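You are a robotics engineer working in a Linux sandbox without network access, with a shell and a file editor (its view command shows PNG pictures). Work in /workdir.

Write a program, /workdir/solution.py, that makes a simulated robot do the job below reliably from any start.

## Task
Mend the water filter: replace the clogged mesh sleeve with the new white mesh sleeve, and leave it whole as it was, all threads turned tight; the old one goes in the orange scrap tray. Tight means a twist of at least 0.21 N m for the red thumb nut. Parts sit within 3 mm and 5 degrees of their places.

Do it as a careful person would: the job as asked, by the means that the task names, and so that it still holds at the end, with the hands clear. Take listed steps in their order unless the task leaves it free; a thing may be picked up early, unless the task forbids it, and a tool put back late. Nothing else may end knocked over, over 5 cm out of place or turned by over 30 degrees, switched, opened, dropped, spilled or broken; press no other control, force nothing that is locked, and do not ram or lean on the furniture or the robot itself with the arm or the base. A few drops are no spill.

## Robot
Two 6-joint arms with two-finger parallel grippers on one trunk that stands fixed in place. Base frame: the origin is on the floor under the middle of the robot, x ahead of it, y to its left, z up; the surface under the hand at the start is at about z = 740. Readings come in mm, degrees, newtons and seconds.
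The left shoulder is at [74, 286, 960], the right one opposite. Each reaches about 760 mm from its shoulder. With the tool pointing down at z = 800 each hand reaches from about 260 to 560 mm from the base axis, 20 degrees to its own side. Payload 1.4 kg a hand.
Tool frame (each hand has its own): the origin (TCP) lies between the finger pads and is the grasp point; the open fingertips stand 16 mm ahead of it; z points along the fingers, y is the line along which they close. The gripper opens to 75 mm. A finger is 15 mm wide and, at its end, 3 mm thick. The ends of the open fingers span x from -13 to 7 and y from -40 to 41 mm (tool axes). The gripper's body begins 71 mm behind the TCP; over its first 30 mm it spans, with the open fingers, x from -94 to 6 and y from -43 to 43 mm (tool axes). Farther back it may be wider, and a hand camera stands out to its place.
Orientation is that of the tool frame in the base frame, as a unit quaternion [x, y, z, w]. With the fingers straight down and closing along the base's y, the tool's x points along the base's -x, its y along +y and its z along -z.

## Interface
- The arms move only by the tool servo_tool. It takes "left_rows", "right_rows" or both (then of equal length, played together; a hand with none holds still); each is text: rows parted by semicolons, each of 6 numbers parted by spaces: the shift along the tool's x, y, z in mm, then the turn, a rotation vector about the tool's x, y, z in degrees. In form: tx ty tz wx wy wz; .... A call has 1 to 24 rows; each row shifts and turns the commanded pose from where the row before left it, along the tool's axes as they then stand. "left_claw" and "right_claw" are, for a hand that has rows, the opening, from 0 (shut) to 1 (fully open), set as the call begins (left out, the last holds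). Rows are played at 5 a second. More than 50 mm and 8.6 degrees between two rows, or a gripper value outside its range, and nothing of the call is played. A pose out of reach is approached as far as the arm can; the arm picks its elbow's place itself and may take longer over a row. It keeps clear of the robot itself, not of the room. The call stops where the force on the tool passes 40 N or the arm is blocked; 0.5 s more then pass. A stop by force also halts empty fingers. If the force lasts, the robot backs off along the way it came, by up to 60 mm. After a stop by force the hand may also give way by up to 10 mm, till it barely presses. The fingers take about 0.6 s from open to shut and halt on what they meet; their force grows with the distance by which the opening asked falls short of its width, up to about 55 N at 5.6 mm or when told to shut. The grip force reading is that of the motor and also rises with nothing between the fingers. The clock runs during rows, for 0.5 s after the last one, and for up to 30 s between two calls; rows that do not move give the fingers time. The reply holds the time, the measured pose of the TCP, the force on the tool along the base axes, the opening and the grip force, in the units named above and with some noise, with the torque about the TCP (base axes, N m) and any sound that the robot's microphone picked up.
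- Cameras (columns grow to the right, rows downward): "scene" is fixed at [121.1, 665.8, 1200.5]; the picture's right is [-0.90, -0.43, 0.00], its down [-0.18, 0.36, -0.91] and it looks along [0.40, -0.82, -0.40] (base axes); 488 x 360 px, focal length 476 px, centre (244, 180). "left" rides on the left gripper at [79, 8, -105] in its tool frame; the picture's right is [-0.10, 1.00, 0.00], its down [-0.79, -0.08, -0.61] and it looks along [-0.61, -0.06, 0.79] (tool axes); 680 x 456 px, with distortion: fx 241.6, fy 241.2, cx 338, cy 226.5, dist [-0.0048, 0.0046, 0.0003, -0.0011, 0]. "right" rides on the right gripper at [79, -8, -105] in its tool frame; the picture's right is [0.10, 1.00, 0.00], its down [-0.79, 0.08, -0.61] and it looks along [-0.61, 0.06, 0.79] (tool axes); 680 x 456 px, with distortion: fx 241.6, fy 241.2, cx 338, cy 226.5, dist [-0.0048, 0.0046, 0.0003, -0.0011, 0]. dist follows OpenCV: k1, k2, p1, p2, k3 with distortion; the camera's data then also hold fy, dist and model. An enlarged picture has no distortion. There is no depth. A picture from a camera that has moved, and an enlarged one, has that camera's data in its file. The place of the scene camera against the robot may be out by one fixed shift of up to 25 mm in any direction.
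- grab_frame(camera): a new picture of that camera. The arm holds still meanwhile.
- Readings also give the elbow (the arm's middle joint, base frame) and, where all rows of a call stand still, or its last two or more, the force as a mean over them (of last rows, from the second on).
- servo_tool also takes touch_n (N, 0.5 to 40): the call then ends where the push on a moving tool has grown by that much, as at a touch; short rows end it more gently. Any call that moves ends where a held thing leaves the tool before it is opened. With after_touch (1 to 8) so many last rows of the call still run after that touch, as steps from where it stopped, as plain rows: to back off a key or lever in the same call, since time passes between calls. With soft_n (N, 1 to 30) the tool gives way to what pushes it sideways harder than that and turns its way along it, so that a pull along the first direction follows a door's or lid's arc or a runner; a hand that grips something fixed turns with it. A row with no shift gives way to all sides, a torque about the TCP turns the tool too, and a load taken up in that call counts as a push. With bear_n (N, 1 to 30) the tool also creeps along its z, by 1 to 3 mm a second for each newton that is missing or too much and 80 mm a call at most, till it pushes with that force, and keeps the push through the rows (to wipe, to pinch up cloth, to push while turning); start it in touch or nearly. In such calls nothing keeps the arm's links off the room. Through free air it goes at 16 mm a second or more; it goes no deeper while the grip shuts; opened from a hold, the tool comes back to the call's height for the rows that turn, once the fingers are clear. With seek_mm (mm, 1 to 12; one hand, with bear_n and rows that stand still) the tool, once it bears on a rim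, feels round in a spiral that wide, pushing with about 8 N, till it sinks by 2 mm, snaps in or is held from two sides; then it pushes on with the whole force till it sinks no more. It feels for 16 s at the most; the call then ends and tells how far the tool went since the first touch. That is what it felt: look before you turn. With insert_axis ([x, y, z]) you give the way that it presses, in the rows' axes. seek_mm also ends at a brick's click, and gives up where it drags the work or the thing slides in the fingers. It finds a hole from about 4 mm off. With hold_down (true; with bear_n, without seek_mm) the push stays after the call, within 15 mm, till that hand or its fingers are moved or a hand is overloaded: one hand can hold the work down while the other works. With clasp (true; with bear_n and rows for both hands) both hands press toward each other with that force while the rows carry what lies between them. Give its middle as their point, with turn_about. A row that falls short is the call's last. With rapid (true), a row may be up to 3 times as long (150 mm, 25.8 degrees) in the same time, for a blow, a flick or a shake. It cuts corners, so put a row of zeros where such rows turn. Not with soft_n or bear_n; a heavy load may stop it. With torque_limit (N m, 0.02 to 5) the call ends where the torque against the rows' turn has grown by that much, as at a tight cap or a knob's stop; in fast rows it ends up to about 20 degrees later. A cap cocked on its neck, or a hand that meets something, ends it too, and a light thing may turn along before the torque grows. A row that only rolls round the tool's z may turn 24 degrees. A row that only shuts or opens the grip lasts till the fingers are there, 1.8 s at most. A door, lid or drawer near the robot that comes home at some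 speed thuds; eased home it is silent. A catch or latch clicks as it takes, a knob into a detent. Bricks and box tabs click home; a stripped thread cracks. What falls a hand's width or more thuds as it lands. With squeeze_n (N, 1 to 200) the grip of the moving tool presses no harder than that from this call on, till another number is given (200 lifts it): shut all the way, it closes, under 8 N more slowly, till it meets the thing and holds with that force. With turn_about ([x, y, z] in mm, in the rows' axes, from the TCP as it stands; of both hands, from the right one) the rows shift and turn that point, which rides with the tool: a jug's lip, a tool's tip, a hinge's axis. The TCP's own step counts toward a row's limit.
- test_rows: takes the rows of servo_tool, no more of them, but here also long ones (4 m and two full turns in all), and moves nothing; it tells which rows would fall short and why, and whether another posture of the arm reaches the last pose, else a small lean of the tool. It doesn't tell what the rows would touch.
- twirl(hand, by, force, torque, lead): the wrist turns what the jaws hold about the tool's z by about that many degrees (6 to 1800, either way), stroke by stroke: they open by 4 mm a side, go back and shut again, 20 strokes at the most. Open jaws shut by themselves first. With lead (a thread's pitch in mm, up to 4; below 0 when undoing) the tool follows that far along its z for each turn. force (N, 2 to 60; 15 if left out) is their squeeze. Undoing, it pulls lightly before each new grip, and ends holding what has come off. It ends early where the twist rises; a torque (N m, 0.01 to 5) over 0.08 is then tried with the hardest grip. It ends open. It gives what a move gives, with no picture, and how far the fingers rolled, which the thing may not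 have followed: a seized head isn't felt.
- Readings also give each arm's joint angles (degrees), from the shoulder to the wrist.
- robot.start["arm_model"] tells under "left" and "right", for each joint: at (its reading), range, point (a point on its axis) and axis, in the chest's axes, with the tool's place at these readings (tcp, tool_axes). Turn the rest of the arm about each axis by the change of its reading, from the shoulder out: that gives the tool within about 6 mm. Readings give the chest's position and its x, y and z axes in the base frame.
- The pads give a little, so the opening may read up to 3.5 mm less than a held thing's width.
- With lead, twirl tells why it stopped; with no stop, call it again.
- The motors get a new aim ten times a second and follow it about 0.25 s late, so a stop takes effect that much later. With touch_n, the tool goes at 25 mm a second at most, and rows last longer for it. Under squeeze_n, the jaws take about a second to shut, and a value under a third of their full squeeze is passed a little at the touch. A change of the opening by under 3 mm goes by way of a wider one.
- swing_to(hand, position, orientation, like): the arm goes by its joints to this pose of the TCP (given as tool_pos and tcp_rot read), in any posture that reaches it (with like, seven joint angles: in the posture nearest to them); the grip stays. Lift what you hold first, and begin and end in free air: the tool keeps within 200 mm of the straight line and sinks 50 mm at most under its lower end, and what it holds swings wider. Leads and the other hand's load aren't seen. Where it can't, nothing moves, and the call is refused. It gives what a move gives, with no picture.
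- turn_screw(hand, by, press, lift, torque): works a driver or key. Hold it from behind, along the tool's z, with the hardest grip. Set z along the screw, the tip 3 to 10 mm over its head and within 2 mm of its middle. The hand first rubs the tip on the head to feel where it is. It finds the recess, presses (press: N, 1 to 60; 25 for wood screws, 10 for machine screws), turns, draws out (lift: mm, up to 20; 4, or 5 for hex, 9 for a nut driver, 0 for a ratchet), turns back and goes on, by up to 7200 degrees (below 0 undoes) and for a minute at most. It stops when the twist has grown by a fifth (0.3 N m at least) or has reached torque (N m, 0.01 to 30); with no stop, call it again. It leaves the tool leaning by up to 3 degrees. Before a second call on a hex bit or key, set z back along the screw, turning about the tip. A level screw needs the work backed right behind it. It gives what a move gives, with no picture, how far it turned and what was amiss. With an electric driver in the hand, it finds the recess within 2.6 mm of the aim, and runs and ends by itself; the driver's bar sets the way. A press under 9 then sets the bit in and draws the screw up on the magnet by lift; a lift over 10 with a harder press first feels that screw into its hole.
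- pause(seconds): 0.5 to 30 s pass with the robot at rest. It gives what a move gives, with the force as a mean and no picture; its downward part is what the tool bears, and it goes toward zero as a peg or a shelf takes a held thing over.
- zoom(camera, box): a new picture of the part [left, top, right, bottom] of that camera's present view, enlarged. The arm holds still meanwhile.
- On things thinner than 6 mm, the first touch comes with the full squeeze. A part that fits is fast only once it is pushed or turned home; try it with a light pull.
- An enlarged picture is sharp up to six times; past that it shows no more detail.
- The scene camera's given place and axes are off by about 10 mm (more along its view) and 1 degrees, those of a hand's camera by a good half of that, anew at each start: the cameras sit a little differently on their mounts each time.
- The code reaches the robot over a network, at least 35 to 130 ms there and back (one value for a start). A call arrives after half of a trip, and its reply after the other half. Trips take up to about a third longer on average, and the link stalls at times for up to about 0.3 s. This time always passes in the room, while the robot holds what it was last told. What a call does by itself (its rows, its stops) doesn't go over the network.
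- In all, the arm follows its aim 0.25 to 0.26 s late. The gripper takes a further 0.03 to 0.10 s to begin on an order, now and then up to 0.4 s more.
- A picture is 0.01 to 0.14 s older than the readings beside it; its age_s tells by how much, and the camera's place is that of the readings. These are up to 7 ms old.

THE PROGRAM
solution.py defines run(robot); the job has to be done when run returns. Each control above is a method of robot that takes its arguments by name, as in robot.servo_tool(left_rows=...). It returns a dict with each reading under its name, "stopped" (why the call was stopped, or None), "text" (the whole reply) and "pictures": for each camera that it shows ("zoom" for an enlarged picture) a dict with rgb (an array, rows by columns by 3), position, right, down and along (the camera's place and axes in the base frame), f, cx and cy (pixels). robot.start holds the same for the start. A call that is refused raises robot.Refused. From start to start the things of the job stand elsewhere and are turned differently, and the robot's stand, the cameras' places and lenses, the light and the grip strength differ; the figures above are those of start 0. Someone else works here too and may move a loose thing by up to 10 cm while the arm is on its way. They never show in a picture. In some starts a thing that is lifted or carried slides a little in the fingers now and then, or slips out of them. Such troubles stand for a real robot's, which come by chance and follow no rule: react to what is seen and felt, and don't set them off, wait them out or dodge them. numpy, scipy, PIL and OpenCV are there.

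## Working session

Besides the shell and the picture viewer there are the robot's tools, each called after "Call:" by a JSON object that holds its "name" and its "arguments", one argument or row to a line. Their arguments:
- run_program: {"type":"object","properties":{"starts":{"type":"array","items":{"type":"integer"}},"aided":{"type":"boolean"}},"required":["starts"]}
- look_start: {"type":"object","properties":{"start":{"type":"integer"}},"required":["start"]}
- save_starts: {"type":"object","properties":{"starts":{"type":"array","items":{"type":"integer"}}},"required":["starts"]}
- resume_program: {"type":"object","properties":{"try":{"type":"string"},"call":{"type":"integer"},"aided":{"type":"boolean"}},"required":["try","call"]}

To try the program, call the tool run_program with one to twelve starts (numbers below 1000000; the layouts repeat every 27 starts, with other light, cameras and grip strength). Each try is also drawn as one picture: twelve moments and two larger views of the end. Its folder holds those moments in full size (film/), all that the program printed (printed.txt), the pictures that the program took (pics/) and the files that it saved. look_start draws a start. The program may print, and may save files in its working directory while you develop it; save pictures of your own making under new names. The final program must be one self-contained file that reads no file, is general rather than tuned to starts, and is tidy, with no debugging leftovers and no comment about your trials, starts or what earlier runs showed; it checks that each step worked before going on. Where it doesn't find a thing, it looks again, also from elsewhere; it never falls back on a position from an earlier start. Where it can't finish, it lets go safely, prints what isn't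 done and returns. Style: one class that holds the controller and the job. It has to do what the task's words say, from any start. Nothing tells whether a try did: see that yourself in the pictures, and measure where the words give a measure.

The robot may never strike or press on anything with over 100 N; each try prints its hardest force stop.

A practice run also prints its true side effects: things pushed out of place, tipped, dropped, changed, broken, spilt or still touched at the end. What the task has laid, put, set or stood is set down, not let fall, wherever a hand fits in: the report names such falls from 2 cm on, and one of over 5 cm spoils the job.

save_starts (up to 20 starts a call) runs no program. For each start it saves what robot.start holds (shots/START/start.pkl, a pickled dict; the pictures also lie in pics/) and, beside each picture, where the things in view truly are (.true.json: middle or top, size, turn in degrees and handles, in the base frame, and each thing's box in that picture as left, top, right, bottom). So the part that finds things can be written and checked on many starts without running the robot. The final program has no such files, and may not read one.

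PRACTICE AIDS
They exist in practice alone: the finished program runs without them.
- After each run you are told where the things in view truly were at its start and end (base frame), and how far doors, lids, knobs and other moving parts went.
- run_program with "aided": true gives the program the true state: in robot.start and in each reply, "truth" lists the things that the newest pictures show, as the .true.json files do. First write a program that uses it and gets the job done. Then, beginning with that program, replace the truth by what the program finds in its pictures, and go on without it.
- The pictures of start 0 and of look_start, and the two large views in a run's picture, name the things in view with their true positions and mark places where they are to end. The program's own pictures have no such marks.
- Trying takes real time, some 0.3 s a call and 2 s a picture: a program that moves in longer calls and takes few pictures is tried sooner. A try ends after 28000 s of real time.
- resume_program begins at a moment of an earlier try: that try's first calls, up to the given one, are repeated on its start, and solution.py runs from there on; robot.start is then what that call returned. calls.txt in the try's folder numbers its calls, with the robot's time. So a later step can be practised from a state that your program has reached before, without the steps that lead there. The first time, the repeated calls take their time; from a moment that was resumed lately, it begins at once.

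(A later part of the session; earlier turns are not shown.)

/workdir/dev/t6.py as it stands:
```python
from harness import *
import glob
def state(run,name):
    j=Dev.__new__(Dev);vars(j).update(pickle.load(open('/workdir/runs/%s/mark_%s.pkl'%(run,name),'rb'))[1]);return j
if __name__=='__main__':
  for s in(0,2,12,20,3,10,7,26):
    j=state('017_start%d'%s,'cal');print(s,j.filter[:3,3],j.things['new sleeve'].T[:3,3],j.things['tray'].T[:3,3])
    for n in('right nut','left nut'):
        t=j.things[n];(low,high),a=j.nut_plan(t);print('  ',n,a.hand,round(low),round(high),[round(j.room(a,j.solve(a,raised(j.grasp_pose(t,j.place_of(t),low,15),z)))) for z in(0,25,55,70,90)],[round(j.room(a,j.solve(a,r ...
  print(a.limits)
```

View /workdir/dev/end0.png

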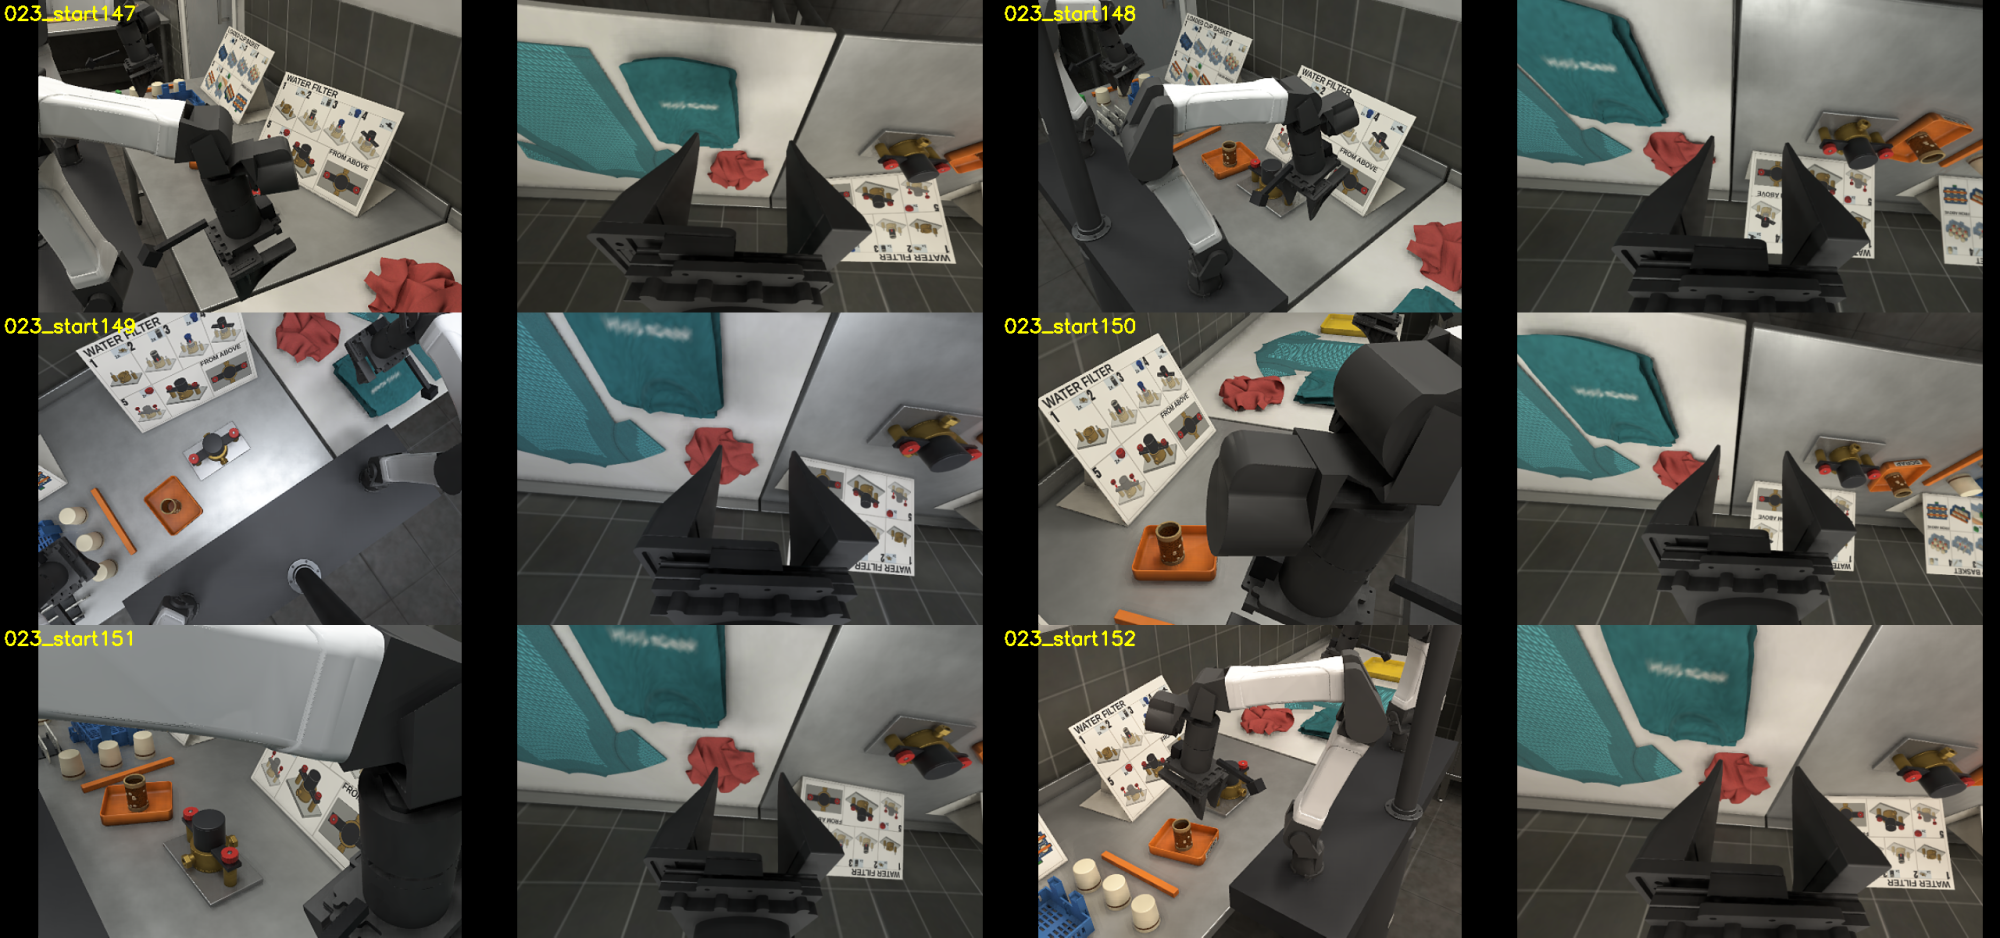

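View /workdir/dev/end1.png

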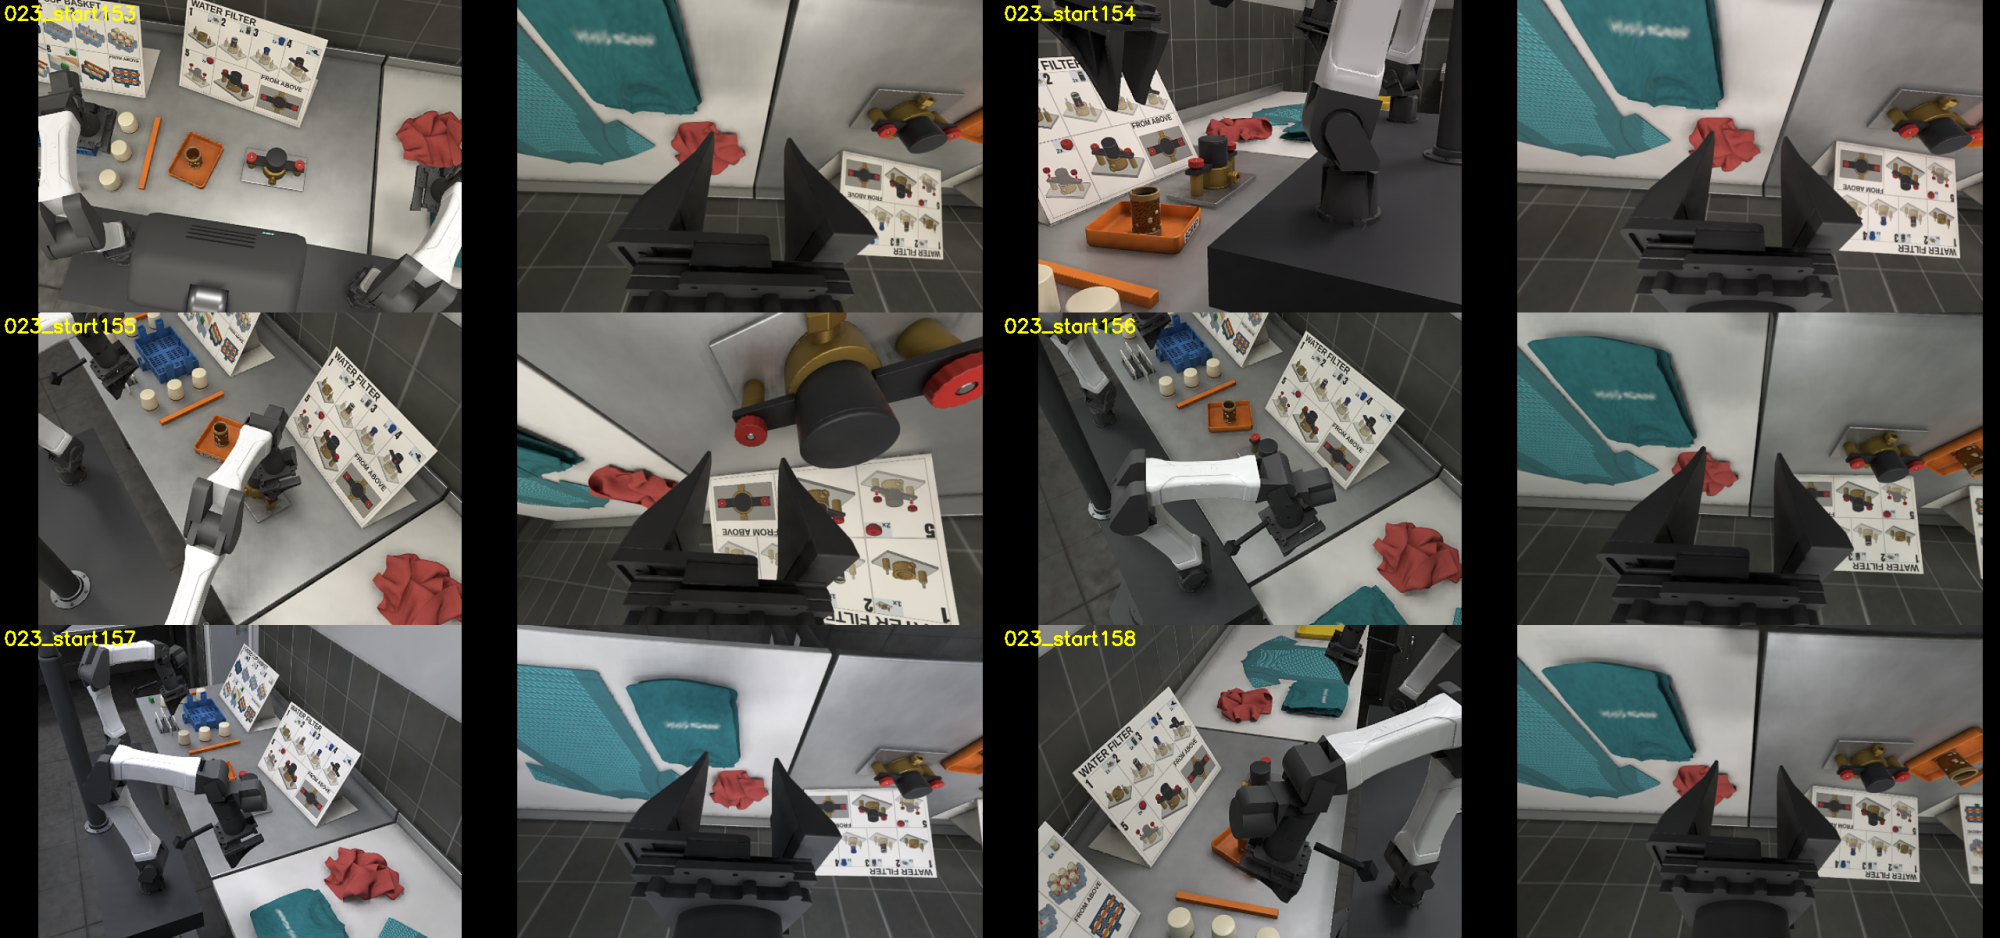

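```bash
cd /workdir; tail -12 runs/023_start155/calls.txt; tail -8 runs/023_start154/calls.txt; ls runs/023_start155/pics | tail -4; cat runs/023_start155/pics/$(ls runs/023_start155/pics | grep json | tail -1); cat dev/mont.py; cat runs/023_start153/printed.txt; python3 - <<'E'
import re
L=[l.split() for l in open('/workdir/runs/023_start153/calls.txt')]
print(' '.join(l[0]+l[3][0] for l in L))
E
```

```text
450 865.9 s servo_tool
451 866.8 s servo_tool
452 867.6 s servo_tool
453 868.4 s servo_tool
454 869.1 s servo_tool
455 869.9 s servo_tool
456 870.6 s servo_tool
457 872.0 s servo_tool
458 873.8 s servo_tool
459 873.8 s zoom
460 874.1 s zoom
461 875.4 s servo_tool
426 847.5 s servo_tool
427 849.1 s servo_tool
428 849.1 s zoom
429 849.4 s zoom
430 850.8 s servo_tool
431 852.3 s servo_tool
432 853.5 s servo_tool
433 857.5 s servo_tool
512_zoom.json
512_zoom.png
513_zoom.json
513_zoom.png
{"position": [381.7, 32.3, 930.2], "right": [0.3387, 0.9389, -0.0616], "down": [0.5146, -0.1301, 0.8475], "along": [0.7878, -0.3187, -0.5271], "f": 1323.8, "cx": 328.4, "cy": 510.8, "age_s": 0.111}import sys
from PIL import Image, ImageDraw
def mont(files,out,cols=3,scale=1.0):
    ims=[Image.open(f).convert('RGB') for f in files if __import__('os').path.exists(f)];files=[f for f in files if __import__('os').path.exists(f)]
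    w=int(max(i.width for i in ims)*scale); h=int(max(i.height for i in ims)*scale)
    rows=(len(ims)+cols-1)//cols
    M=Image.new('RGB',(w*cols,h*rows))
    for k,(i,f) in enumerate(zip(ims,files)):
        i=i.resize((int(i.width*scale),int(i.height*scale)),Image.LANCZOS)
        ImageDraw.Draw(i).text((3,3),'/'.join(f.split('/')[-3:]),fill=(255,255,0))
        M.paste(i,((k%cols)*w,(k//cols)*h))
    M.save(out)
if __name__=='__main__':
    mont(sys.argv[4:],sys.argv[1],int(sys.argv[2]),float(sys.argv[3]))
The cover is not where it should be; looking for it.
The filter is mended.
1s 2s 3z 4s 5z 6s 7z 8z 9s 10z 11s 12s 13z 14s 15z 16s 17z 18z 19s 20z 21s 22s 23z 24s 25z 26s 27z 28z 29s 30z 31s 32s 33z 34s 35z 36s 37z 38s 39z 40s 41s 42s 43z 44s 45z 46s 47s 48s 49s 50s 51s 52s 53s 54s 55s 56s 57s 58s 59s 60s 61s 62s 63s 64s 65s 66s 67s 68s 69s 70s 71s 72s 73s 74s 75s 76s 77s 78s 79s 80s 81s 82z 83s 84s 85s 86z 87s 88s 89s 90s 91s 92z 93z 94s 95s 96s 97s 98s 99z 100s 101z 102s 103s 104s 105s 106s 107s 108s 109s 110s 111s 112s 113s 114s 115s 116s 117s 118s 119s 120s 121s 122s 123s 124s 125s 126s 127s 128s 129s 130s 131s 132s 133s 134s 135z 136s 137s 138s 139s 140z 141s 142s 143s 144s 145s 146z 147s 148s 149s 150z 151s 152z 153s 154s 155s 156z 157s 158s 159s 160s 161z 162s 163s 164s 165s 166s 167z 168s 169s 170s 171z 172s 173z 174s 175s 176s 177z 178s 179s 180s 181s 182z 183s 184s 185s 186s 187s 188z 189z 190s 191s 192s 193s 194z 195s 196z 197s 198s 199s 200z 201s 202s 203s 204s 205z 206z 207s 208s 209s 210s 211s 212z 213s 214s 215s 216s 217z 218s 219s 220z 221s 222s 223s 224z 225s 226s 227s 228s 229z 230z 231s 232s 233z 234z 235s 236s 237s 238s 239s 240z 241z 242s 243s 244s 245s 246s 247z 248z 249s 250s 251z 252z 253s 254s 255s 256z 257s 258s 259s 260z 261z 262s 263z 264z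 265s 266s 267z 268z 269s 270s 271z 272z 273s 274s 275s 276s 277s 278z 279z 280s 281s 282s 283z 284s 285z 286s 287s 288s 289z 290s 291s 292s 293s 294z 295z 296z 297z 298z 299s 300s 301s 302z 303s 304z 305s 306s 307s 308z 309s 310s 311s 312s 313z 314z 315s 316s 317s 318s 319z 320z 321s 322z 323z 324s 325s 326s 327s 328z 329z 330s 331s 332s 333s 334s 335z 336z 337s 338s 339s 340s 341z 342s 343s 344z 345s 346s 347s 348z 349s 350s 351s 352s 353z 354z 355s 356z 357z 358s 359s 360s 361z 362z 363s 364s 365z 366z 367s 368s 369s 370s 371s 372s 373s 374s 375s 376s 377s 378s 379s 380s 381s 382s 383s 384s 385s 386s 387s 388s 389s 390s 391s 392s 393s 394s 395s 396s 397s 398s 399s 400s 401s 402s 403s 404s 405s 406z 407z 408s 409s 410s 411s 412s 413z 414s 415s 416z 417z 418s 419s 420s 421z 422s 423s 424s 425z 426z 427s 428s 429s 430s 431z 432z 433s 434s 435s 436s 437z 438z 439s 440s 441s 442s 443z 444z 445s 446s 447s 448s 449s 450s 451s 452s 453s 454s 455s 456s 457s 458s 459s 460s 461s 462s 463s 464s 465s 466s 467s 468s 469s 470s 471s 472s 473s 474s 475s 476s 477s 478s 479s 480s 481s 482s 483z 484z 485s 486s 487s 488s
```

View /workdir/runs/023_start153/film.png

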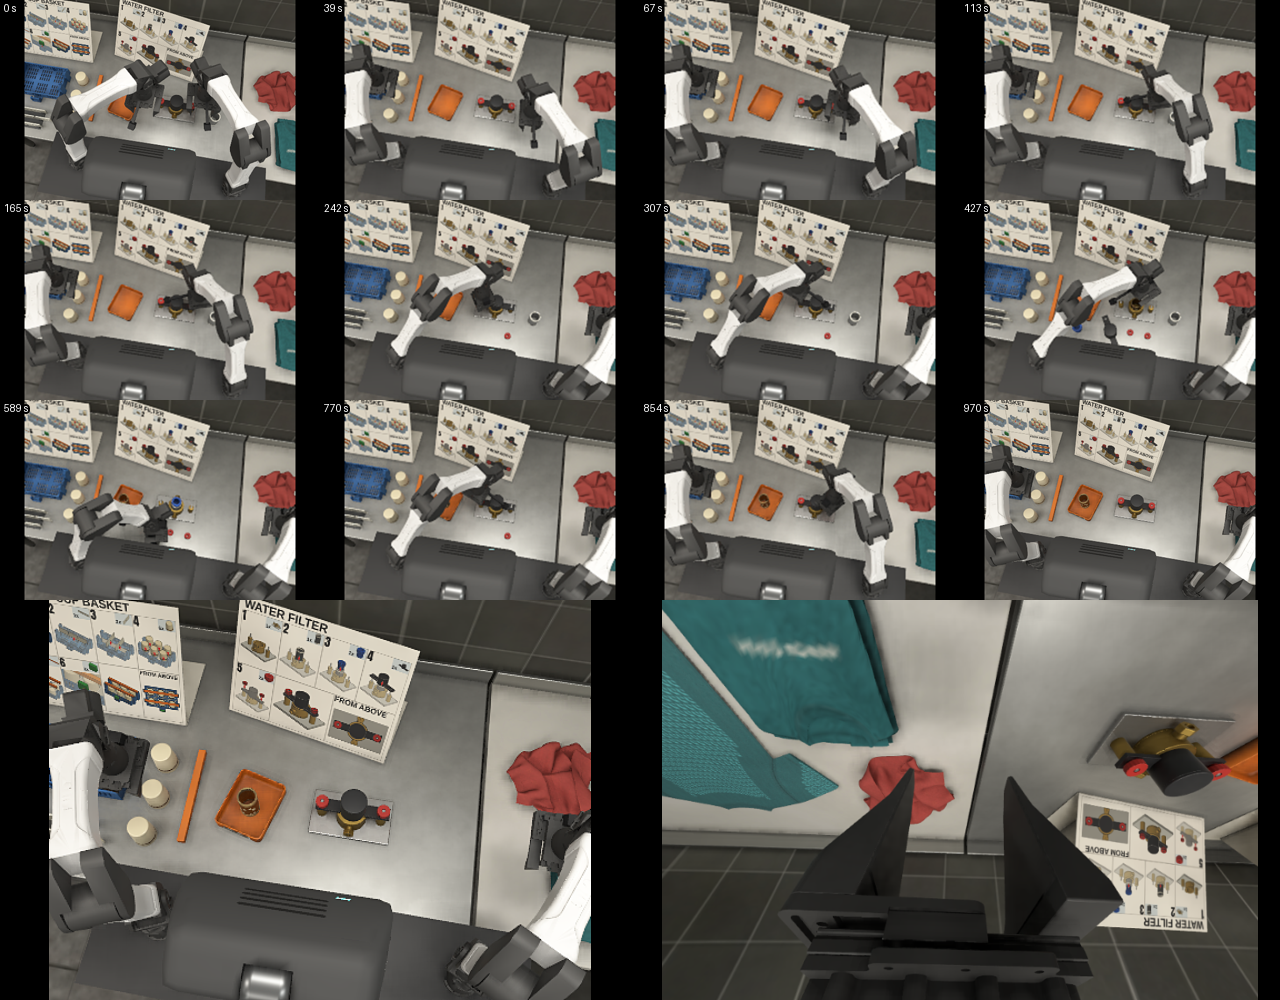

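```bash
cd /workdir; cat > dev/zm.py <<'E'
import sys,glob,cv2,numpy as np
run,a,b=sys.argv[1],int(sys.argv[2]),int(sys.argv[3])
d='/workdir/runs/'+run
calls=[int(l.split()[0]) for l in open(d+'/calls.txt') if 'zoom' in l]
pics=sorted(glob.glob(d+'/pics/*_zoom.png'),key=lambda f:int(f.split('/')[-1].split('_')[0]))
ims=[]
for c,f in zip(calls,pics):
    if a<=c<=b:
        im=cv2.resize(cv2.imread(f),(510,342));cv2.putText(im,str(c),(5,25),0,.8,(0,255,255),2);ims.append(im)
while len(ims)%4: ims.append(np.zeros_like(ims[0]))
cv2.imwrite('/workdir/dev/m.png',np.vstack([np.hstack(ims[i:i+4]) for i in range(0,len(ims),4)]));print(len(calls),len(pics))
E
python3 dev/zm.py 023_start153 283 313
```

```text
119 119
```

View /workdir/dev/m.png

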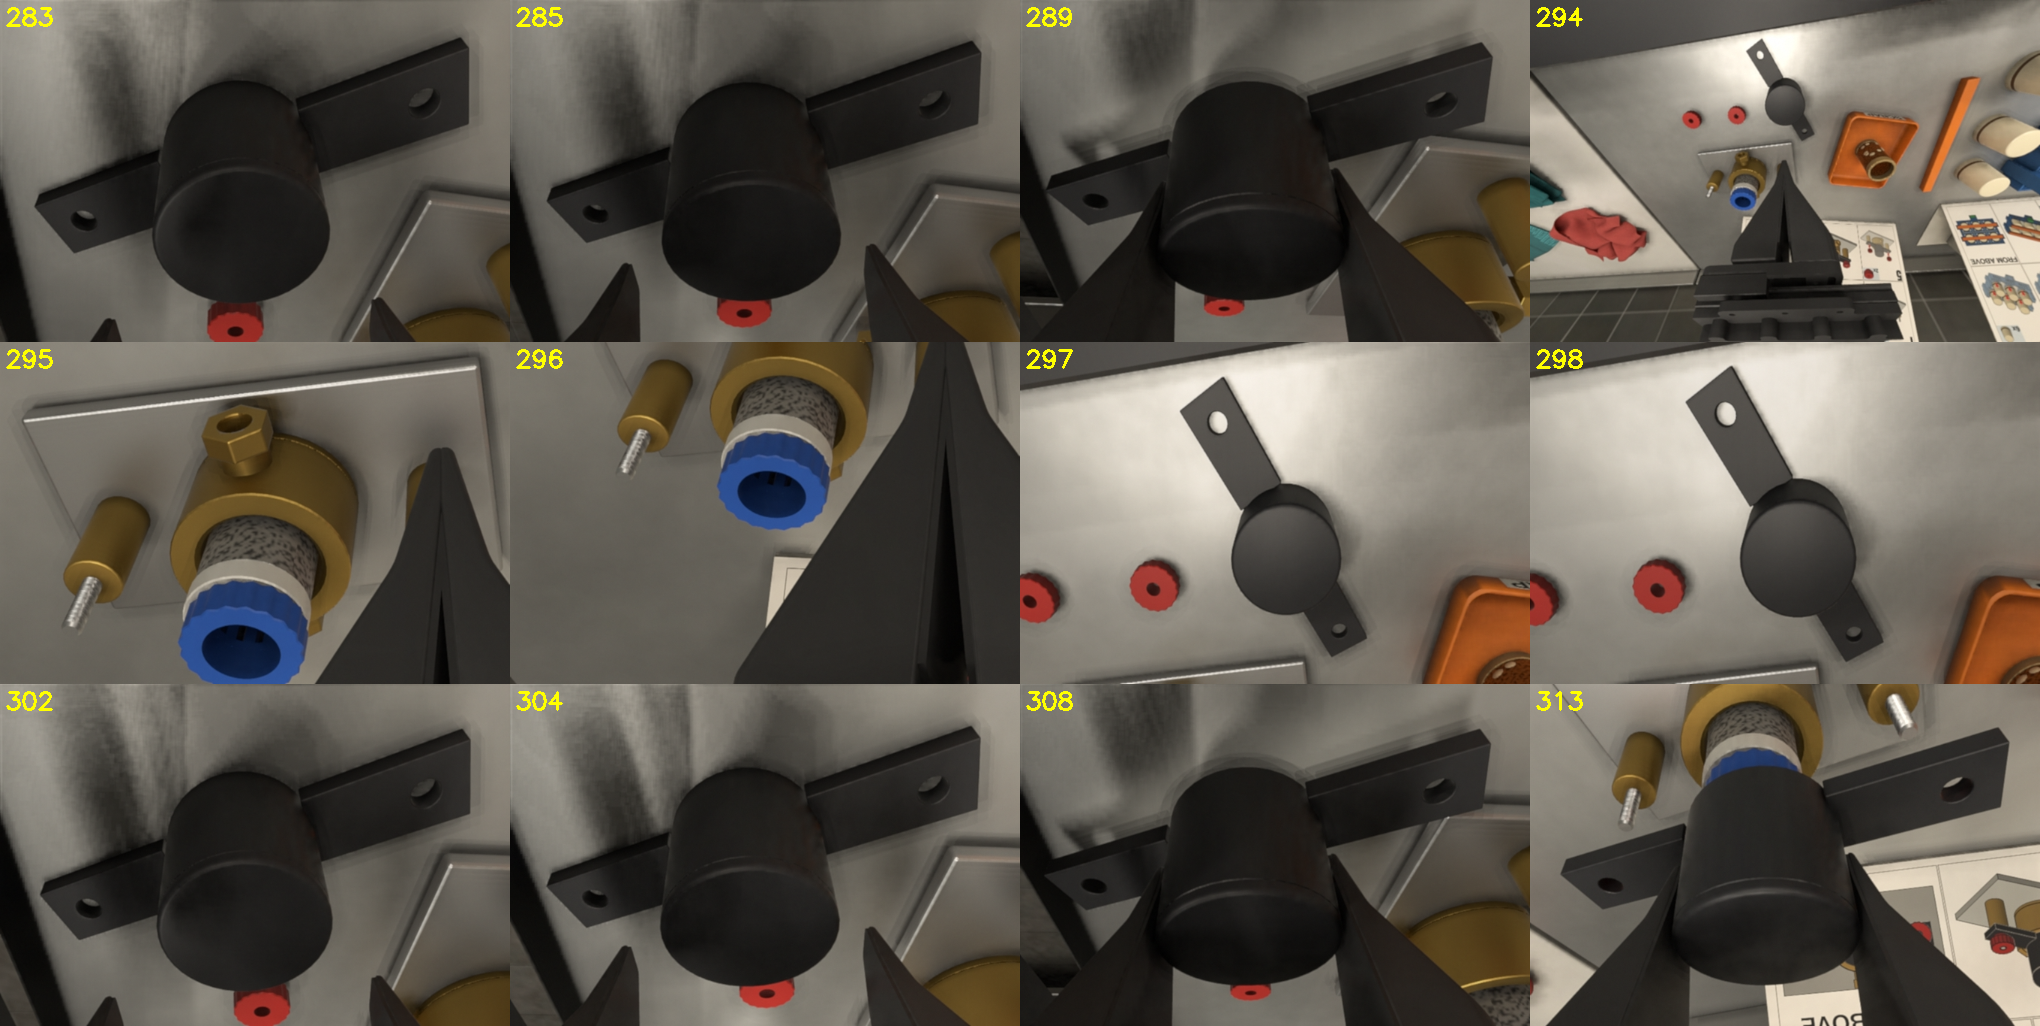

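```bash
cd /workdir; grep -n "new sleeve" runs/022_start143/fits.txt | head -30; cat runs/022_start143/marks.txt | head -40; cat dev/ed.py; cat dev/dry.py
```

```text
4:15 new sleeve 0.96 lean 0.4 d [ 0.2 -0.9 -0.1] at [ 354.2 -191.9  739.9] yaw 0.0
5:15 new sleeve 0.92 lean 0.4 d [-2.6  8.2 11.1] at [ 354.2 -192.1  739.6] yaw 0.0
6:15 new sleeve 0.96 lean 0.5 d [  2.9 -10.  -11.5] at [ 354.1 -191.8  740. ] yaw 0.0
69:216 new sleeve 0.07 lean 0.0 d [-1.4 -3.7 -0.5] at [ 352.5 -195.2  739.3] yaw 0.0
70:216 new sleeve 0.06 lean 0.0 d [-1.6 -4.6 -0.7] at [ 356.2 -195.3  731.1] yaw 0.0
71:216 new sleeve 0.07 lean 0.0 d [-1.  -3.  -0.3] at [ 349.  -195.3  747.6] yaw 0.0
72:217 new sleeve 0.07 lean 0.0 d [ 3.  -6.8  1.2] at [ 356.9 -198.3  741. ] yaw 0.0
73:217 new sleeve 0.07 lean 0.0 d [ 1.9 -8.5  0.8] at [ 364.8 -198.2  721.8] yaw 0.0
74:217 new sleeve 0.06 lean 0.0 d [ 2.3 -3.9  1.5] at [ 347.1 -197.2  760.2] yaw 0.0
75:223 new sleeve 1.00 lean 0.5 d [-0.5 -0.4 -0.8] at [ 301.5 -233.4  739.2] yaw -0.0
76:223 new sleeve 0.58 lean 1.1 d [-2.8  2.1  0.9] at [ 302.  -232.3  726.2] yaw 0.0
77:223 new sleeve 1.00 lean 0.5 d [  2.3  -1.7 -15.4] at [ 301.5 -233.4  739.3] yaw -0.0
78:226 new sleeve 0.97 lean 0.5 d [ 1.4 -1.2  0.3] at [ 303.4 -234.5  739.5] yaw -0.0
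79:226 new sleeve 0.93 lean 0.5 d [-1.7  1.2  8.2] at [ 303.4 -234.6  739.4] yaw -0.0
80:226 new sleeve 0.60 lean 0.2 d [ 2.3 -1.6 -0.4] at [ 301.2 -232.4  746.9] yaw -0.0
81:228 new sleeve 0.97 lean 0.5 d [-0.4 -0.7 -0.8] at [ 303.  -234.7  738.7] yaw -0.0
82:228 new sleeve 0.91 lean 0.5 d [-3.2  1.4  4.7] at [ 303.7 -235.3  736.3] yaw -0.0
83:228 new sleeve 0.60 lean 0.3 d [ 1.  -1.5 -2.1] at [ 300.9 -232.7  745.3] yaw 0.0
84:232 new sleeve* 1.00 lean 1.0 d [-1.1 -1.7  0.5] at [ 304.7 -235.5  757.9] yaw 0.1
85:232 new sleeve* 1.00 lean 1.0 d [-3.2 -0.2  4.2] at [ 304.8 -235.5  757.9] yaw 0.1
86:232 new sleeve* 0.69 lean 1.9 d [-0.6 -1.3  0.2] at [ 303.2 -233.5  761.3] yaw 0.1
87:237 new sleeve* 1.00 lean 0.4 d [-0.  0. -0.] at [433.  -25.3 814.1] yaw 81.0
88:237 new sleeve* 0.75 lean 2.6 d [-0.4 -0.2 -1.6] at [434.5 -23.8 808.7] yaw 81.1
89:237 new sleeve* 1.00 lean 1.4 d [0.7 0.7 0.6] at [431.9 -26.3 818.4] yaw 81.1
91:240 new sleeve* 1.00 lean 0.2 d [ 0.  0. -0.] at [434.5 -22.7 799.4] yaw 81.2
92:240 new sleeve* 1.00 lean 0.2 d [-1.8 -1.7  3.7] at [434.5 -22.7 799.4] yaw 81.2
93:240 new sleeve* 1.00 lean 1.7 d [0.7 0.7 0.7] at [433.4 -23.8 803.8] yaw 81.3
96:248 new sleeve 0.94 lean 0.2 d [-0.7 -0.1 -1.4] at [434.  -22.7 756.7] yaw 81.2
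97:248 new sleeve 0.94 lean 0.3 d [-2.1 -1.4  2.4] at [434.2 -22.5 756.6] yaw 81.2
98:248 new sleeve 0.94 lean 0.2 d [ 0.6  1.1 -5.3] at [433.8 -22.9 756.8] yaw 81.2
MARK cal 36 t 59.5
MARK s0 36 t 59.5
#36 right nut right 15 -91 134 4
MARK s1 89 t 191.8
#89 left nut left 15 -144 76 -7
MARK s2 143 t 324.4
#143 pick cover right 2.04 15 [-17. 133.] [434. -23. 794.]
MARK s3 166 t 370.1
#166 pick strainer right 2.18 15 [36.] [436. -24. 798.]
MARK s4 188 t 405.0
#188 pick old sleeve left 1.60 25 [-41. -19.] [436. -24. 756.]
MARK s5 211 t 448.9
#211 pick new sleeve right 1.77 15 [ 5. 36.] [ 354. -192.  740.]
MARK lost217 217 t 458.7
#223 pick new sleeve right 1.76 15 [-45.  36.] [ 302. -233.  739.]
#248 new sleeve sits True [-1.53 -0.07 -0.55] lean 0.2 yaw 83.1
MARK s6 248 t 501.7
#248 pick strainer right 2.24 15 [76. 36.] [ 253. -182.  740.]
#276 strainer sits True [-2.66  0.04 -0.55] lean 0.9 yaw 0.1
MARK s7 276 t 538.9
#276 pick cover right 2.04 15 [133. -17.] [284. -15. 741.]
#313 cover sits True [-0.21  1.45  0.2 ] lean 0.3 yaw 0.1
MARK s8 313 t 596.3
#313 left nut left 15 -144 76 -7
#313 pick left nut left 2.12 15 [-77.] [253.  90. 740.]
#368 twists at 0.07 [0.29 0.52 0.47] True
#379 left nut sits True [ 0.07 -0.11  0.16] lean 0.9 yaw -0.0
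MARK s9 379 t 758.1
#379 right nut right 15 -91 134 4
#379 pick right nut right 2.14 15 [53.] [ 313. -104.  739.]
#432 twists at 0.07 [0.36 0.53 0.53] True
#444 right nut sits True [ 0.07  0.14 -0.13] lean 1.2 yaw -0.0
MARK done 448 t 923.1
def sub(path,old,new,count=1):
    s=open(path).read()
    assert s.count(old)>=1,(path,old)
    open(path,'w').write(s.replace(old,new,count))
def between(path,a,b,new):
    s=open(path).read();i=s.index(a);k=s.index(b,i)
    open(path,'w').write(s[:i]+new+s[k:])
A,B,C,D,E=['/workdir/src/'+n+'.py' for n in('a_geom','b_vision','c_model','d_ctrl','e_job')]
# planning dry run: kinematic robot, perfect sight
import sys,traceback
from t6 import *
class Fake:
    n=0;last={'time':0};Refused=KeyError
class Dry(Job):
    def persist(s,a,t): s.k0=getattr(s,'k0',-1)+1;s.stage='s%d'%s.k0;Job.persist(s,a,t)
    def send(s,arm,orders,opening=None,**o):
        for q in orders:
            assert q is not None
            s.minroom=min(s.minroom,min((q-arm.limits[:,0]).min(),(arm.limits[:,1]-q).min()))
        arm.order=orders[-1];arm.q=arm.want.copy();s.calls+=1
        if opening is not None: arm.opening=opening if opening>0 else 29.3
        for t in s.things.values():
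            if t.arm is arm: arm.opening=t.width
        arm.moment=np.array([0,0,0.])
        if 'torque_limit' in o:
            s.k=getattr(s,'k',0)+1
            return s.k%3!=0
        return True
    def holds(s,a,t): return True
    def tighten(s,plan,h):
        Job.tighten(s,plan,h);s.notes.append('N%s%d:%d'%(plan.arm.hand[0],plan.tilt,plan.high-plan.low));return 24,True
    def lower(s,arm,way,beyond=7.):
        s.lift(arm,-way-(beyond if beyond==10 else 0),4);return 0
    def route(s,arm,goal,op):
        t0=time.time();e=Job.route(s,arm,goal,op);s.rt=max(getattr(s,'rt',0),time.time()-t0);return e
    def anchor(s,a): pass
    def sight_filter(s,*a): pass
    def measure_grasp(s,t): pass
    def locate(s,arm,t,g,slack=6):
        if t.name in s.moves and t.T is not None and s.stage in('s5','s6','s7','s8','s9'):
            s.moves.remove(t.name);s.new=s.moved_place(t);s.gone=True
        return not getattr(s,'gone',0)
    def moved_place(s,t):
        for _ in range(200):
            a=s.rng.uniform(0,7);T=pose(s.rng.uniform(50,100)*np.array([np.cos(a),np.sin(a),0]))@t.T
            if s.ok(t,T): return T
        return t.T
    def ok(s,t,T,gap=15):
        return 185<T[0,3]<590 and abs(T[1,3])<380 and distance_to(s.bodies([t.name]),apply(T,skin_of(t.solids)))>gap
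    def survey(s,arm): return None
    def spot(s,arm,t,v):
        if t.name!='tray': t.T=s.new;s.gone=False
        return True
    def spot_seated(s,*a): return False
    def sits(s,arm,t): t.rest=t.seat.copy();return True
    def get_bearings(s,a): pass
    def pick(s,t,plan):
        s.notes.append('%s:%s%d'%(t.name[:5],plan.arm.hand[0],plan.tilt));Job.pick(s,t,plan)
RUNS=['020_start%d'%s for s in(19,1,5,14,15,16,17,18,22,23,24,25)]+['017_start%d'%s for s in(0,2,12,20,3,10,7,26)]+['018_start%d'%s for s in(4,6,8,9,11,13)]
def one(seed):
    rng=np.random.default_rng(seed);st=RUNS[seed%len(RUNS)]
    j=Dry.__new__(Dry);vars(j).update(vars(state(st,'cal')));j.rng=rng;j.robot=Fake
    old=j.things;j.things={n:make_thing(n,*p) for n,p in PARTS.items()}
    for n in('tray','new sleeve'): j.things[n].T=old[n].T
    j.minroom=99;j.calls=0;j.notes=[];j.stage=''
    for a in j.arms.values(): a.q=a.want.copy()
    if seed>=26:
        x,y=(j.filter[:2,3]-AREA[0]).astype(int);j.bare=j.bare.copy();j.bare[x-75:x+100,y-115:y+105]=True
        x,y=(j.things['new sleeve'].T[:2,3]-AREA[0]).astype(int);j.bare[max(x-35,45):x+65,max(y-45,95):y+40]=True
        for _ in range(100):
            F=j.filter;j.filter=upright((rng.uniform(365,525),rng.uniform(-115,75),740),rng.uniform(-12,12))
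            if distance_to([(BODY,j.filter)],apply(j.things['tray'].T,skin_of(TRAY['solids'])))>25: break
            j.filter=F
        t=j.things['new sleeve']
        for _ in range(300):
            T=upright((rng.uniform(210,575),rng.uniform(-305,5),740))
            if j.ok(t,T,30): t.T=T;break
    j.moves=['new sleeve']+[['cover','strainer','left nut','right nut'][rng.integers(4)]]*(seed%2)
    info='%d %s F%s yaw %.0f S%s'%(seed,st,j.filter[:2,3].round(),yaw_of(j.filter),j.things['new sleeve'].T[:2,3].round())
    import io,contextlib
    try:
        o=io.StringIO()
        with contextlib.redirect_stdout(o): j.mend()
        res='ok' if 'mended' in o.getvalue() else 'FAIL '+o.getvalue()
    except Exception as e:
        res='FAIL %s %r '%(j.stage,e)+'>'.join(f.name for f in traceback.extract_tb(e.__traceback__)[3:])+' new %s'%getattr(j,'new',np.zeros((4,4)))[:2,3].round()
    return j,'%s %s rt %.1f room %.1f calls %d %s'%(info,res,j.rt,j.minroom,j.calls,' '.join(n for n in j.notes if not n.endswith('15') or n[0]=='N'))
if __name__=='__main__':
    for seed in range(int(sys.argv[1]),int(sys.argv[2])): print(one(seed)[1],flush=True)
```

View /workdir/runs/022_start143/film.png

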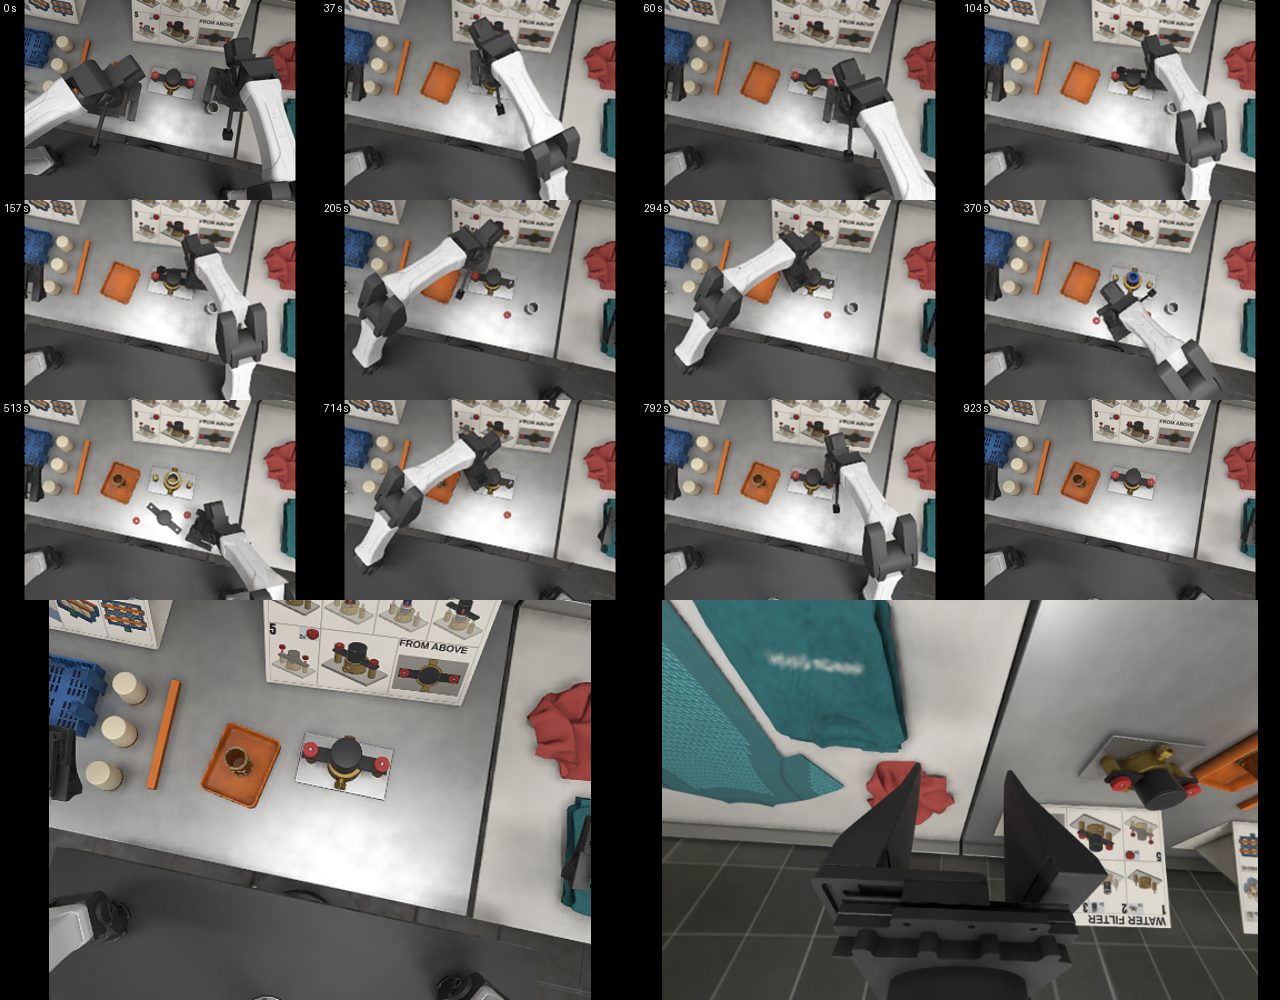

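```bash
cd /workdir; grep -H -E "not where|SLID|slip|thud" runs/01[4-9]*/printed.txt runs/02*/printed.txt | cut -c1-150 | head -60; python3 - <<'E'
import glob,re,numpy as np
for f in sorted(glob.glob('/workdir/runs/0[12]*/fits.txt')):
    P=[]
    for l in open(f):
        m=re.match(r'(\d+) new sleeve (\S+) lean.* at \[(.*)\]',l)
        if m and float(m[2])>.75:
            p=np.array(m[3].split(),float)
            if p[2]<750: P.append((int(m[1]),p))
    if P and max(np.linalg.norm(p-P[0][1]) for _,p in P)>9: print(f,P[0],P[-1])
E
```

```text
runs/018_start13/printed.txt:#214 The new sleeve is not where it should be; looking for it.
runs/018_start27/printed.txt:#201 The filter is not where it should be; looking for it.
runs/018_start29/printed.txt:#225 The new sleeve is not where it should be; looking for it.
runs/018_start4/printed.txt:#323 The left nut is not where it should be; looking for it.
runs/018_start47/printed.txt:#223 The new sleeve is not where it should be; looking for it.
runs/018_start8/printed.txt:#461 The cover is not where it should be; looking for it.
runs/021_start103/printed.txt:The left nut is not where it should be; looking for it.
runs/021_start103/printed.txt:#291 SLID strainer [-2.33 -0.24  2.69] 0.2
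runs/021_start103/printed.txt:#361 SLID left nut [ 0.62 -4.27 -0.36] 0.5
runs/021_start104/printed.txt:#396 SLID right nut [1.82 0.07 4.75] 1.3
runs/021_start113/printed.txt:#299 SLID cover [ 3.98  1.31 14.6 ] 0.5
runs/021_start113/printed.txt:The cover is not where it should be; looking for it.
runs/021_start122/printed.txt:#343 SLID left nut [0.95 0.22 3.38] 1.1
runs/021_start123/printed.txt:#300 SLID cover [2.39 0.46 9.21] 1.3
runs/021_start125/printed.txt:The right nut is not where it should be; looking for it.
runs/022_start138/printed.txt:#322 SLID left nut [-0.95 -3.57  1.49] 0.6
runs/022_start139/printed.txt:#384 SLID right nut [ 0.13  3.93 -0.14] 0.4
runs/022_start143/printed.txt:The new sleeve is not where it should be; looking for it.
runs/023_start153/printed.txt:The cover is not where it should be; looking for it.
/workdir/runs/018_start27/fits.txt (25, array([ 414.2, -205.9,  745.4])) (239, array([ 408.7, -203. ,  738.5]))
/workdir/runs/018_start29/fits.txt (21, array([ 518. , -294. ,  738.6])) (239, array([ 537.4, -244.3,  738.6]))
/workdir/runs/022_start135/fits.txt (25, array([ 413.7, -204.7,  745.9])) (235, array([ 408.6, -203.8,  738.3]))
/workdir/runs/022_start143/fits.txt (15, array([ 354.2, -191.9,  739.9])) (228, array([ 303.7, -235.3,  736.3]))
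/workdir/runs/022_start145/fits.txt (18, array([216.1, -53. , 740.8])) (214, array([214.5, -49.6, 741.6]))
```

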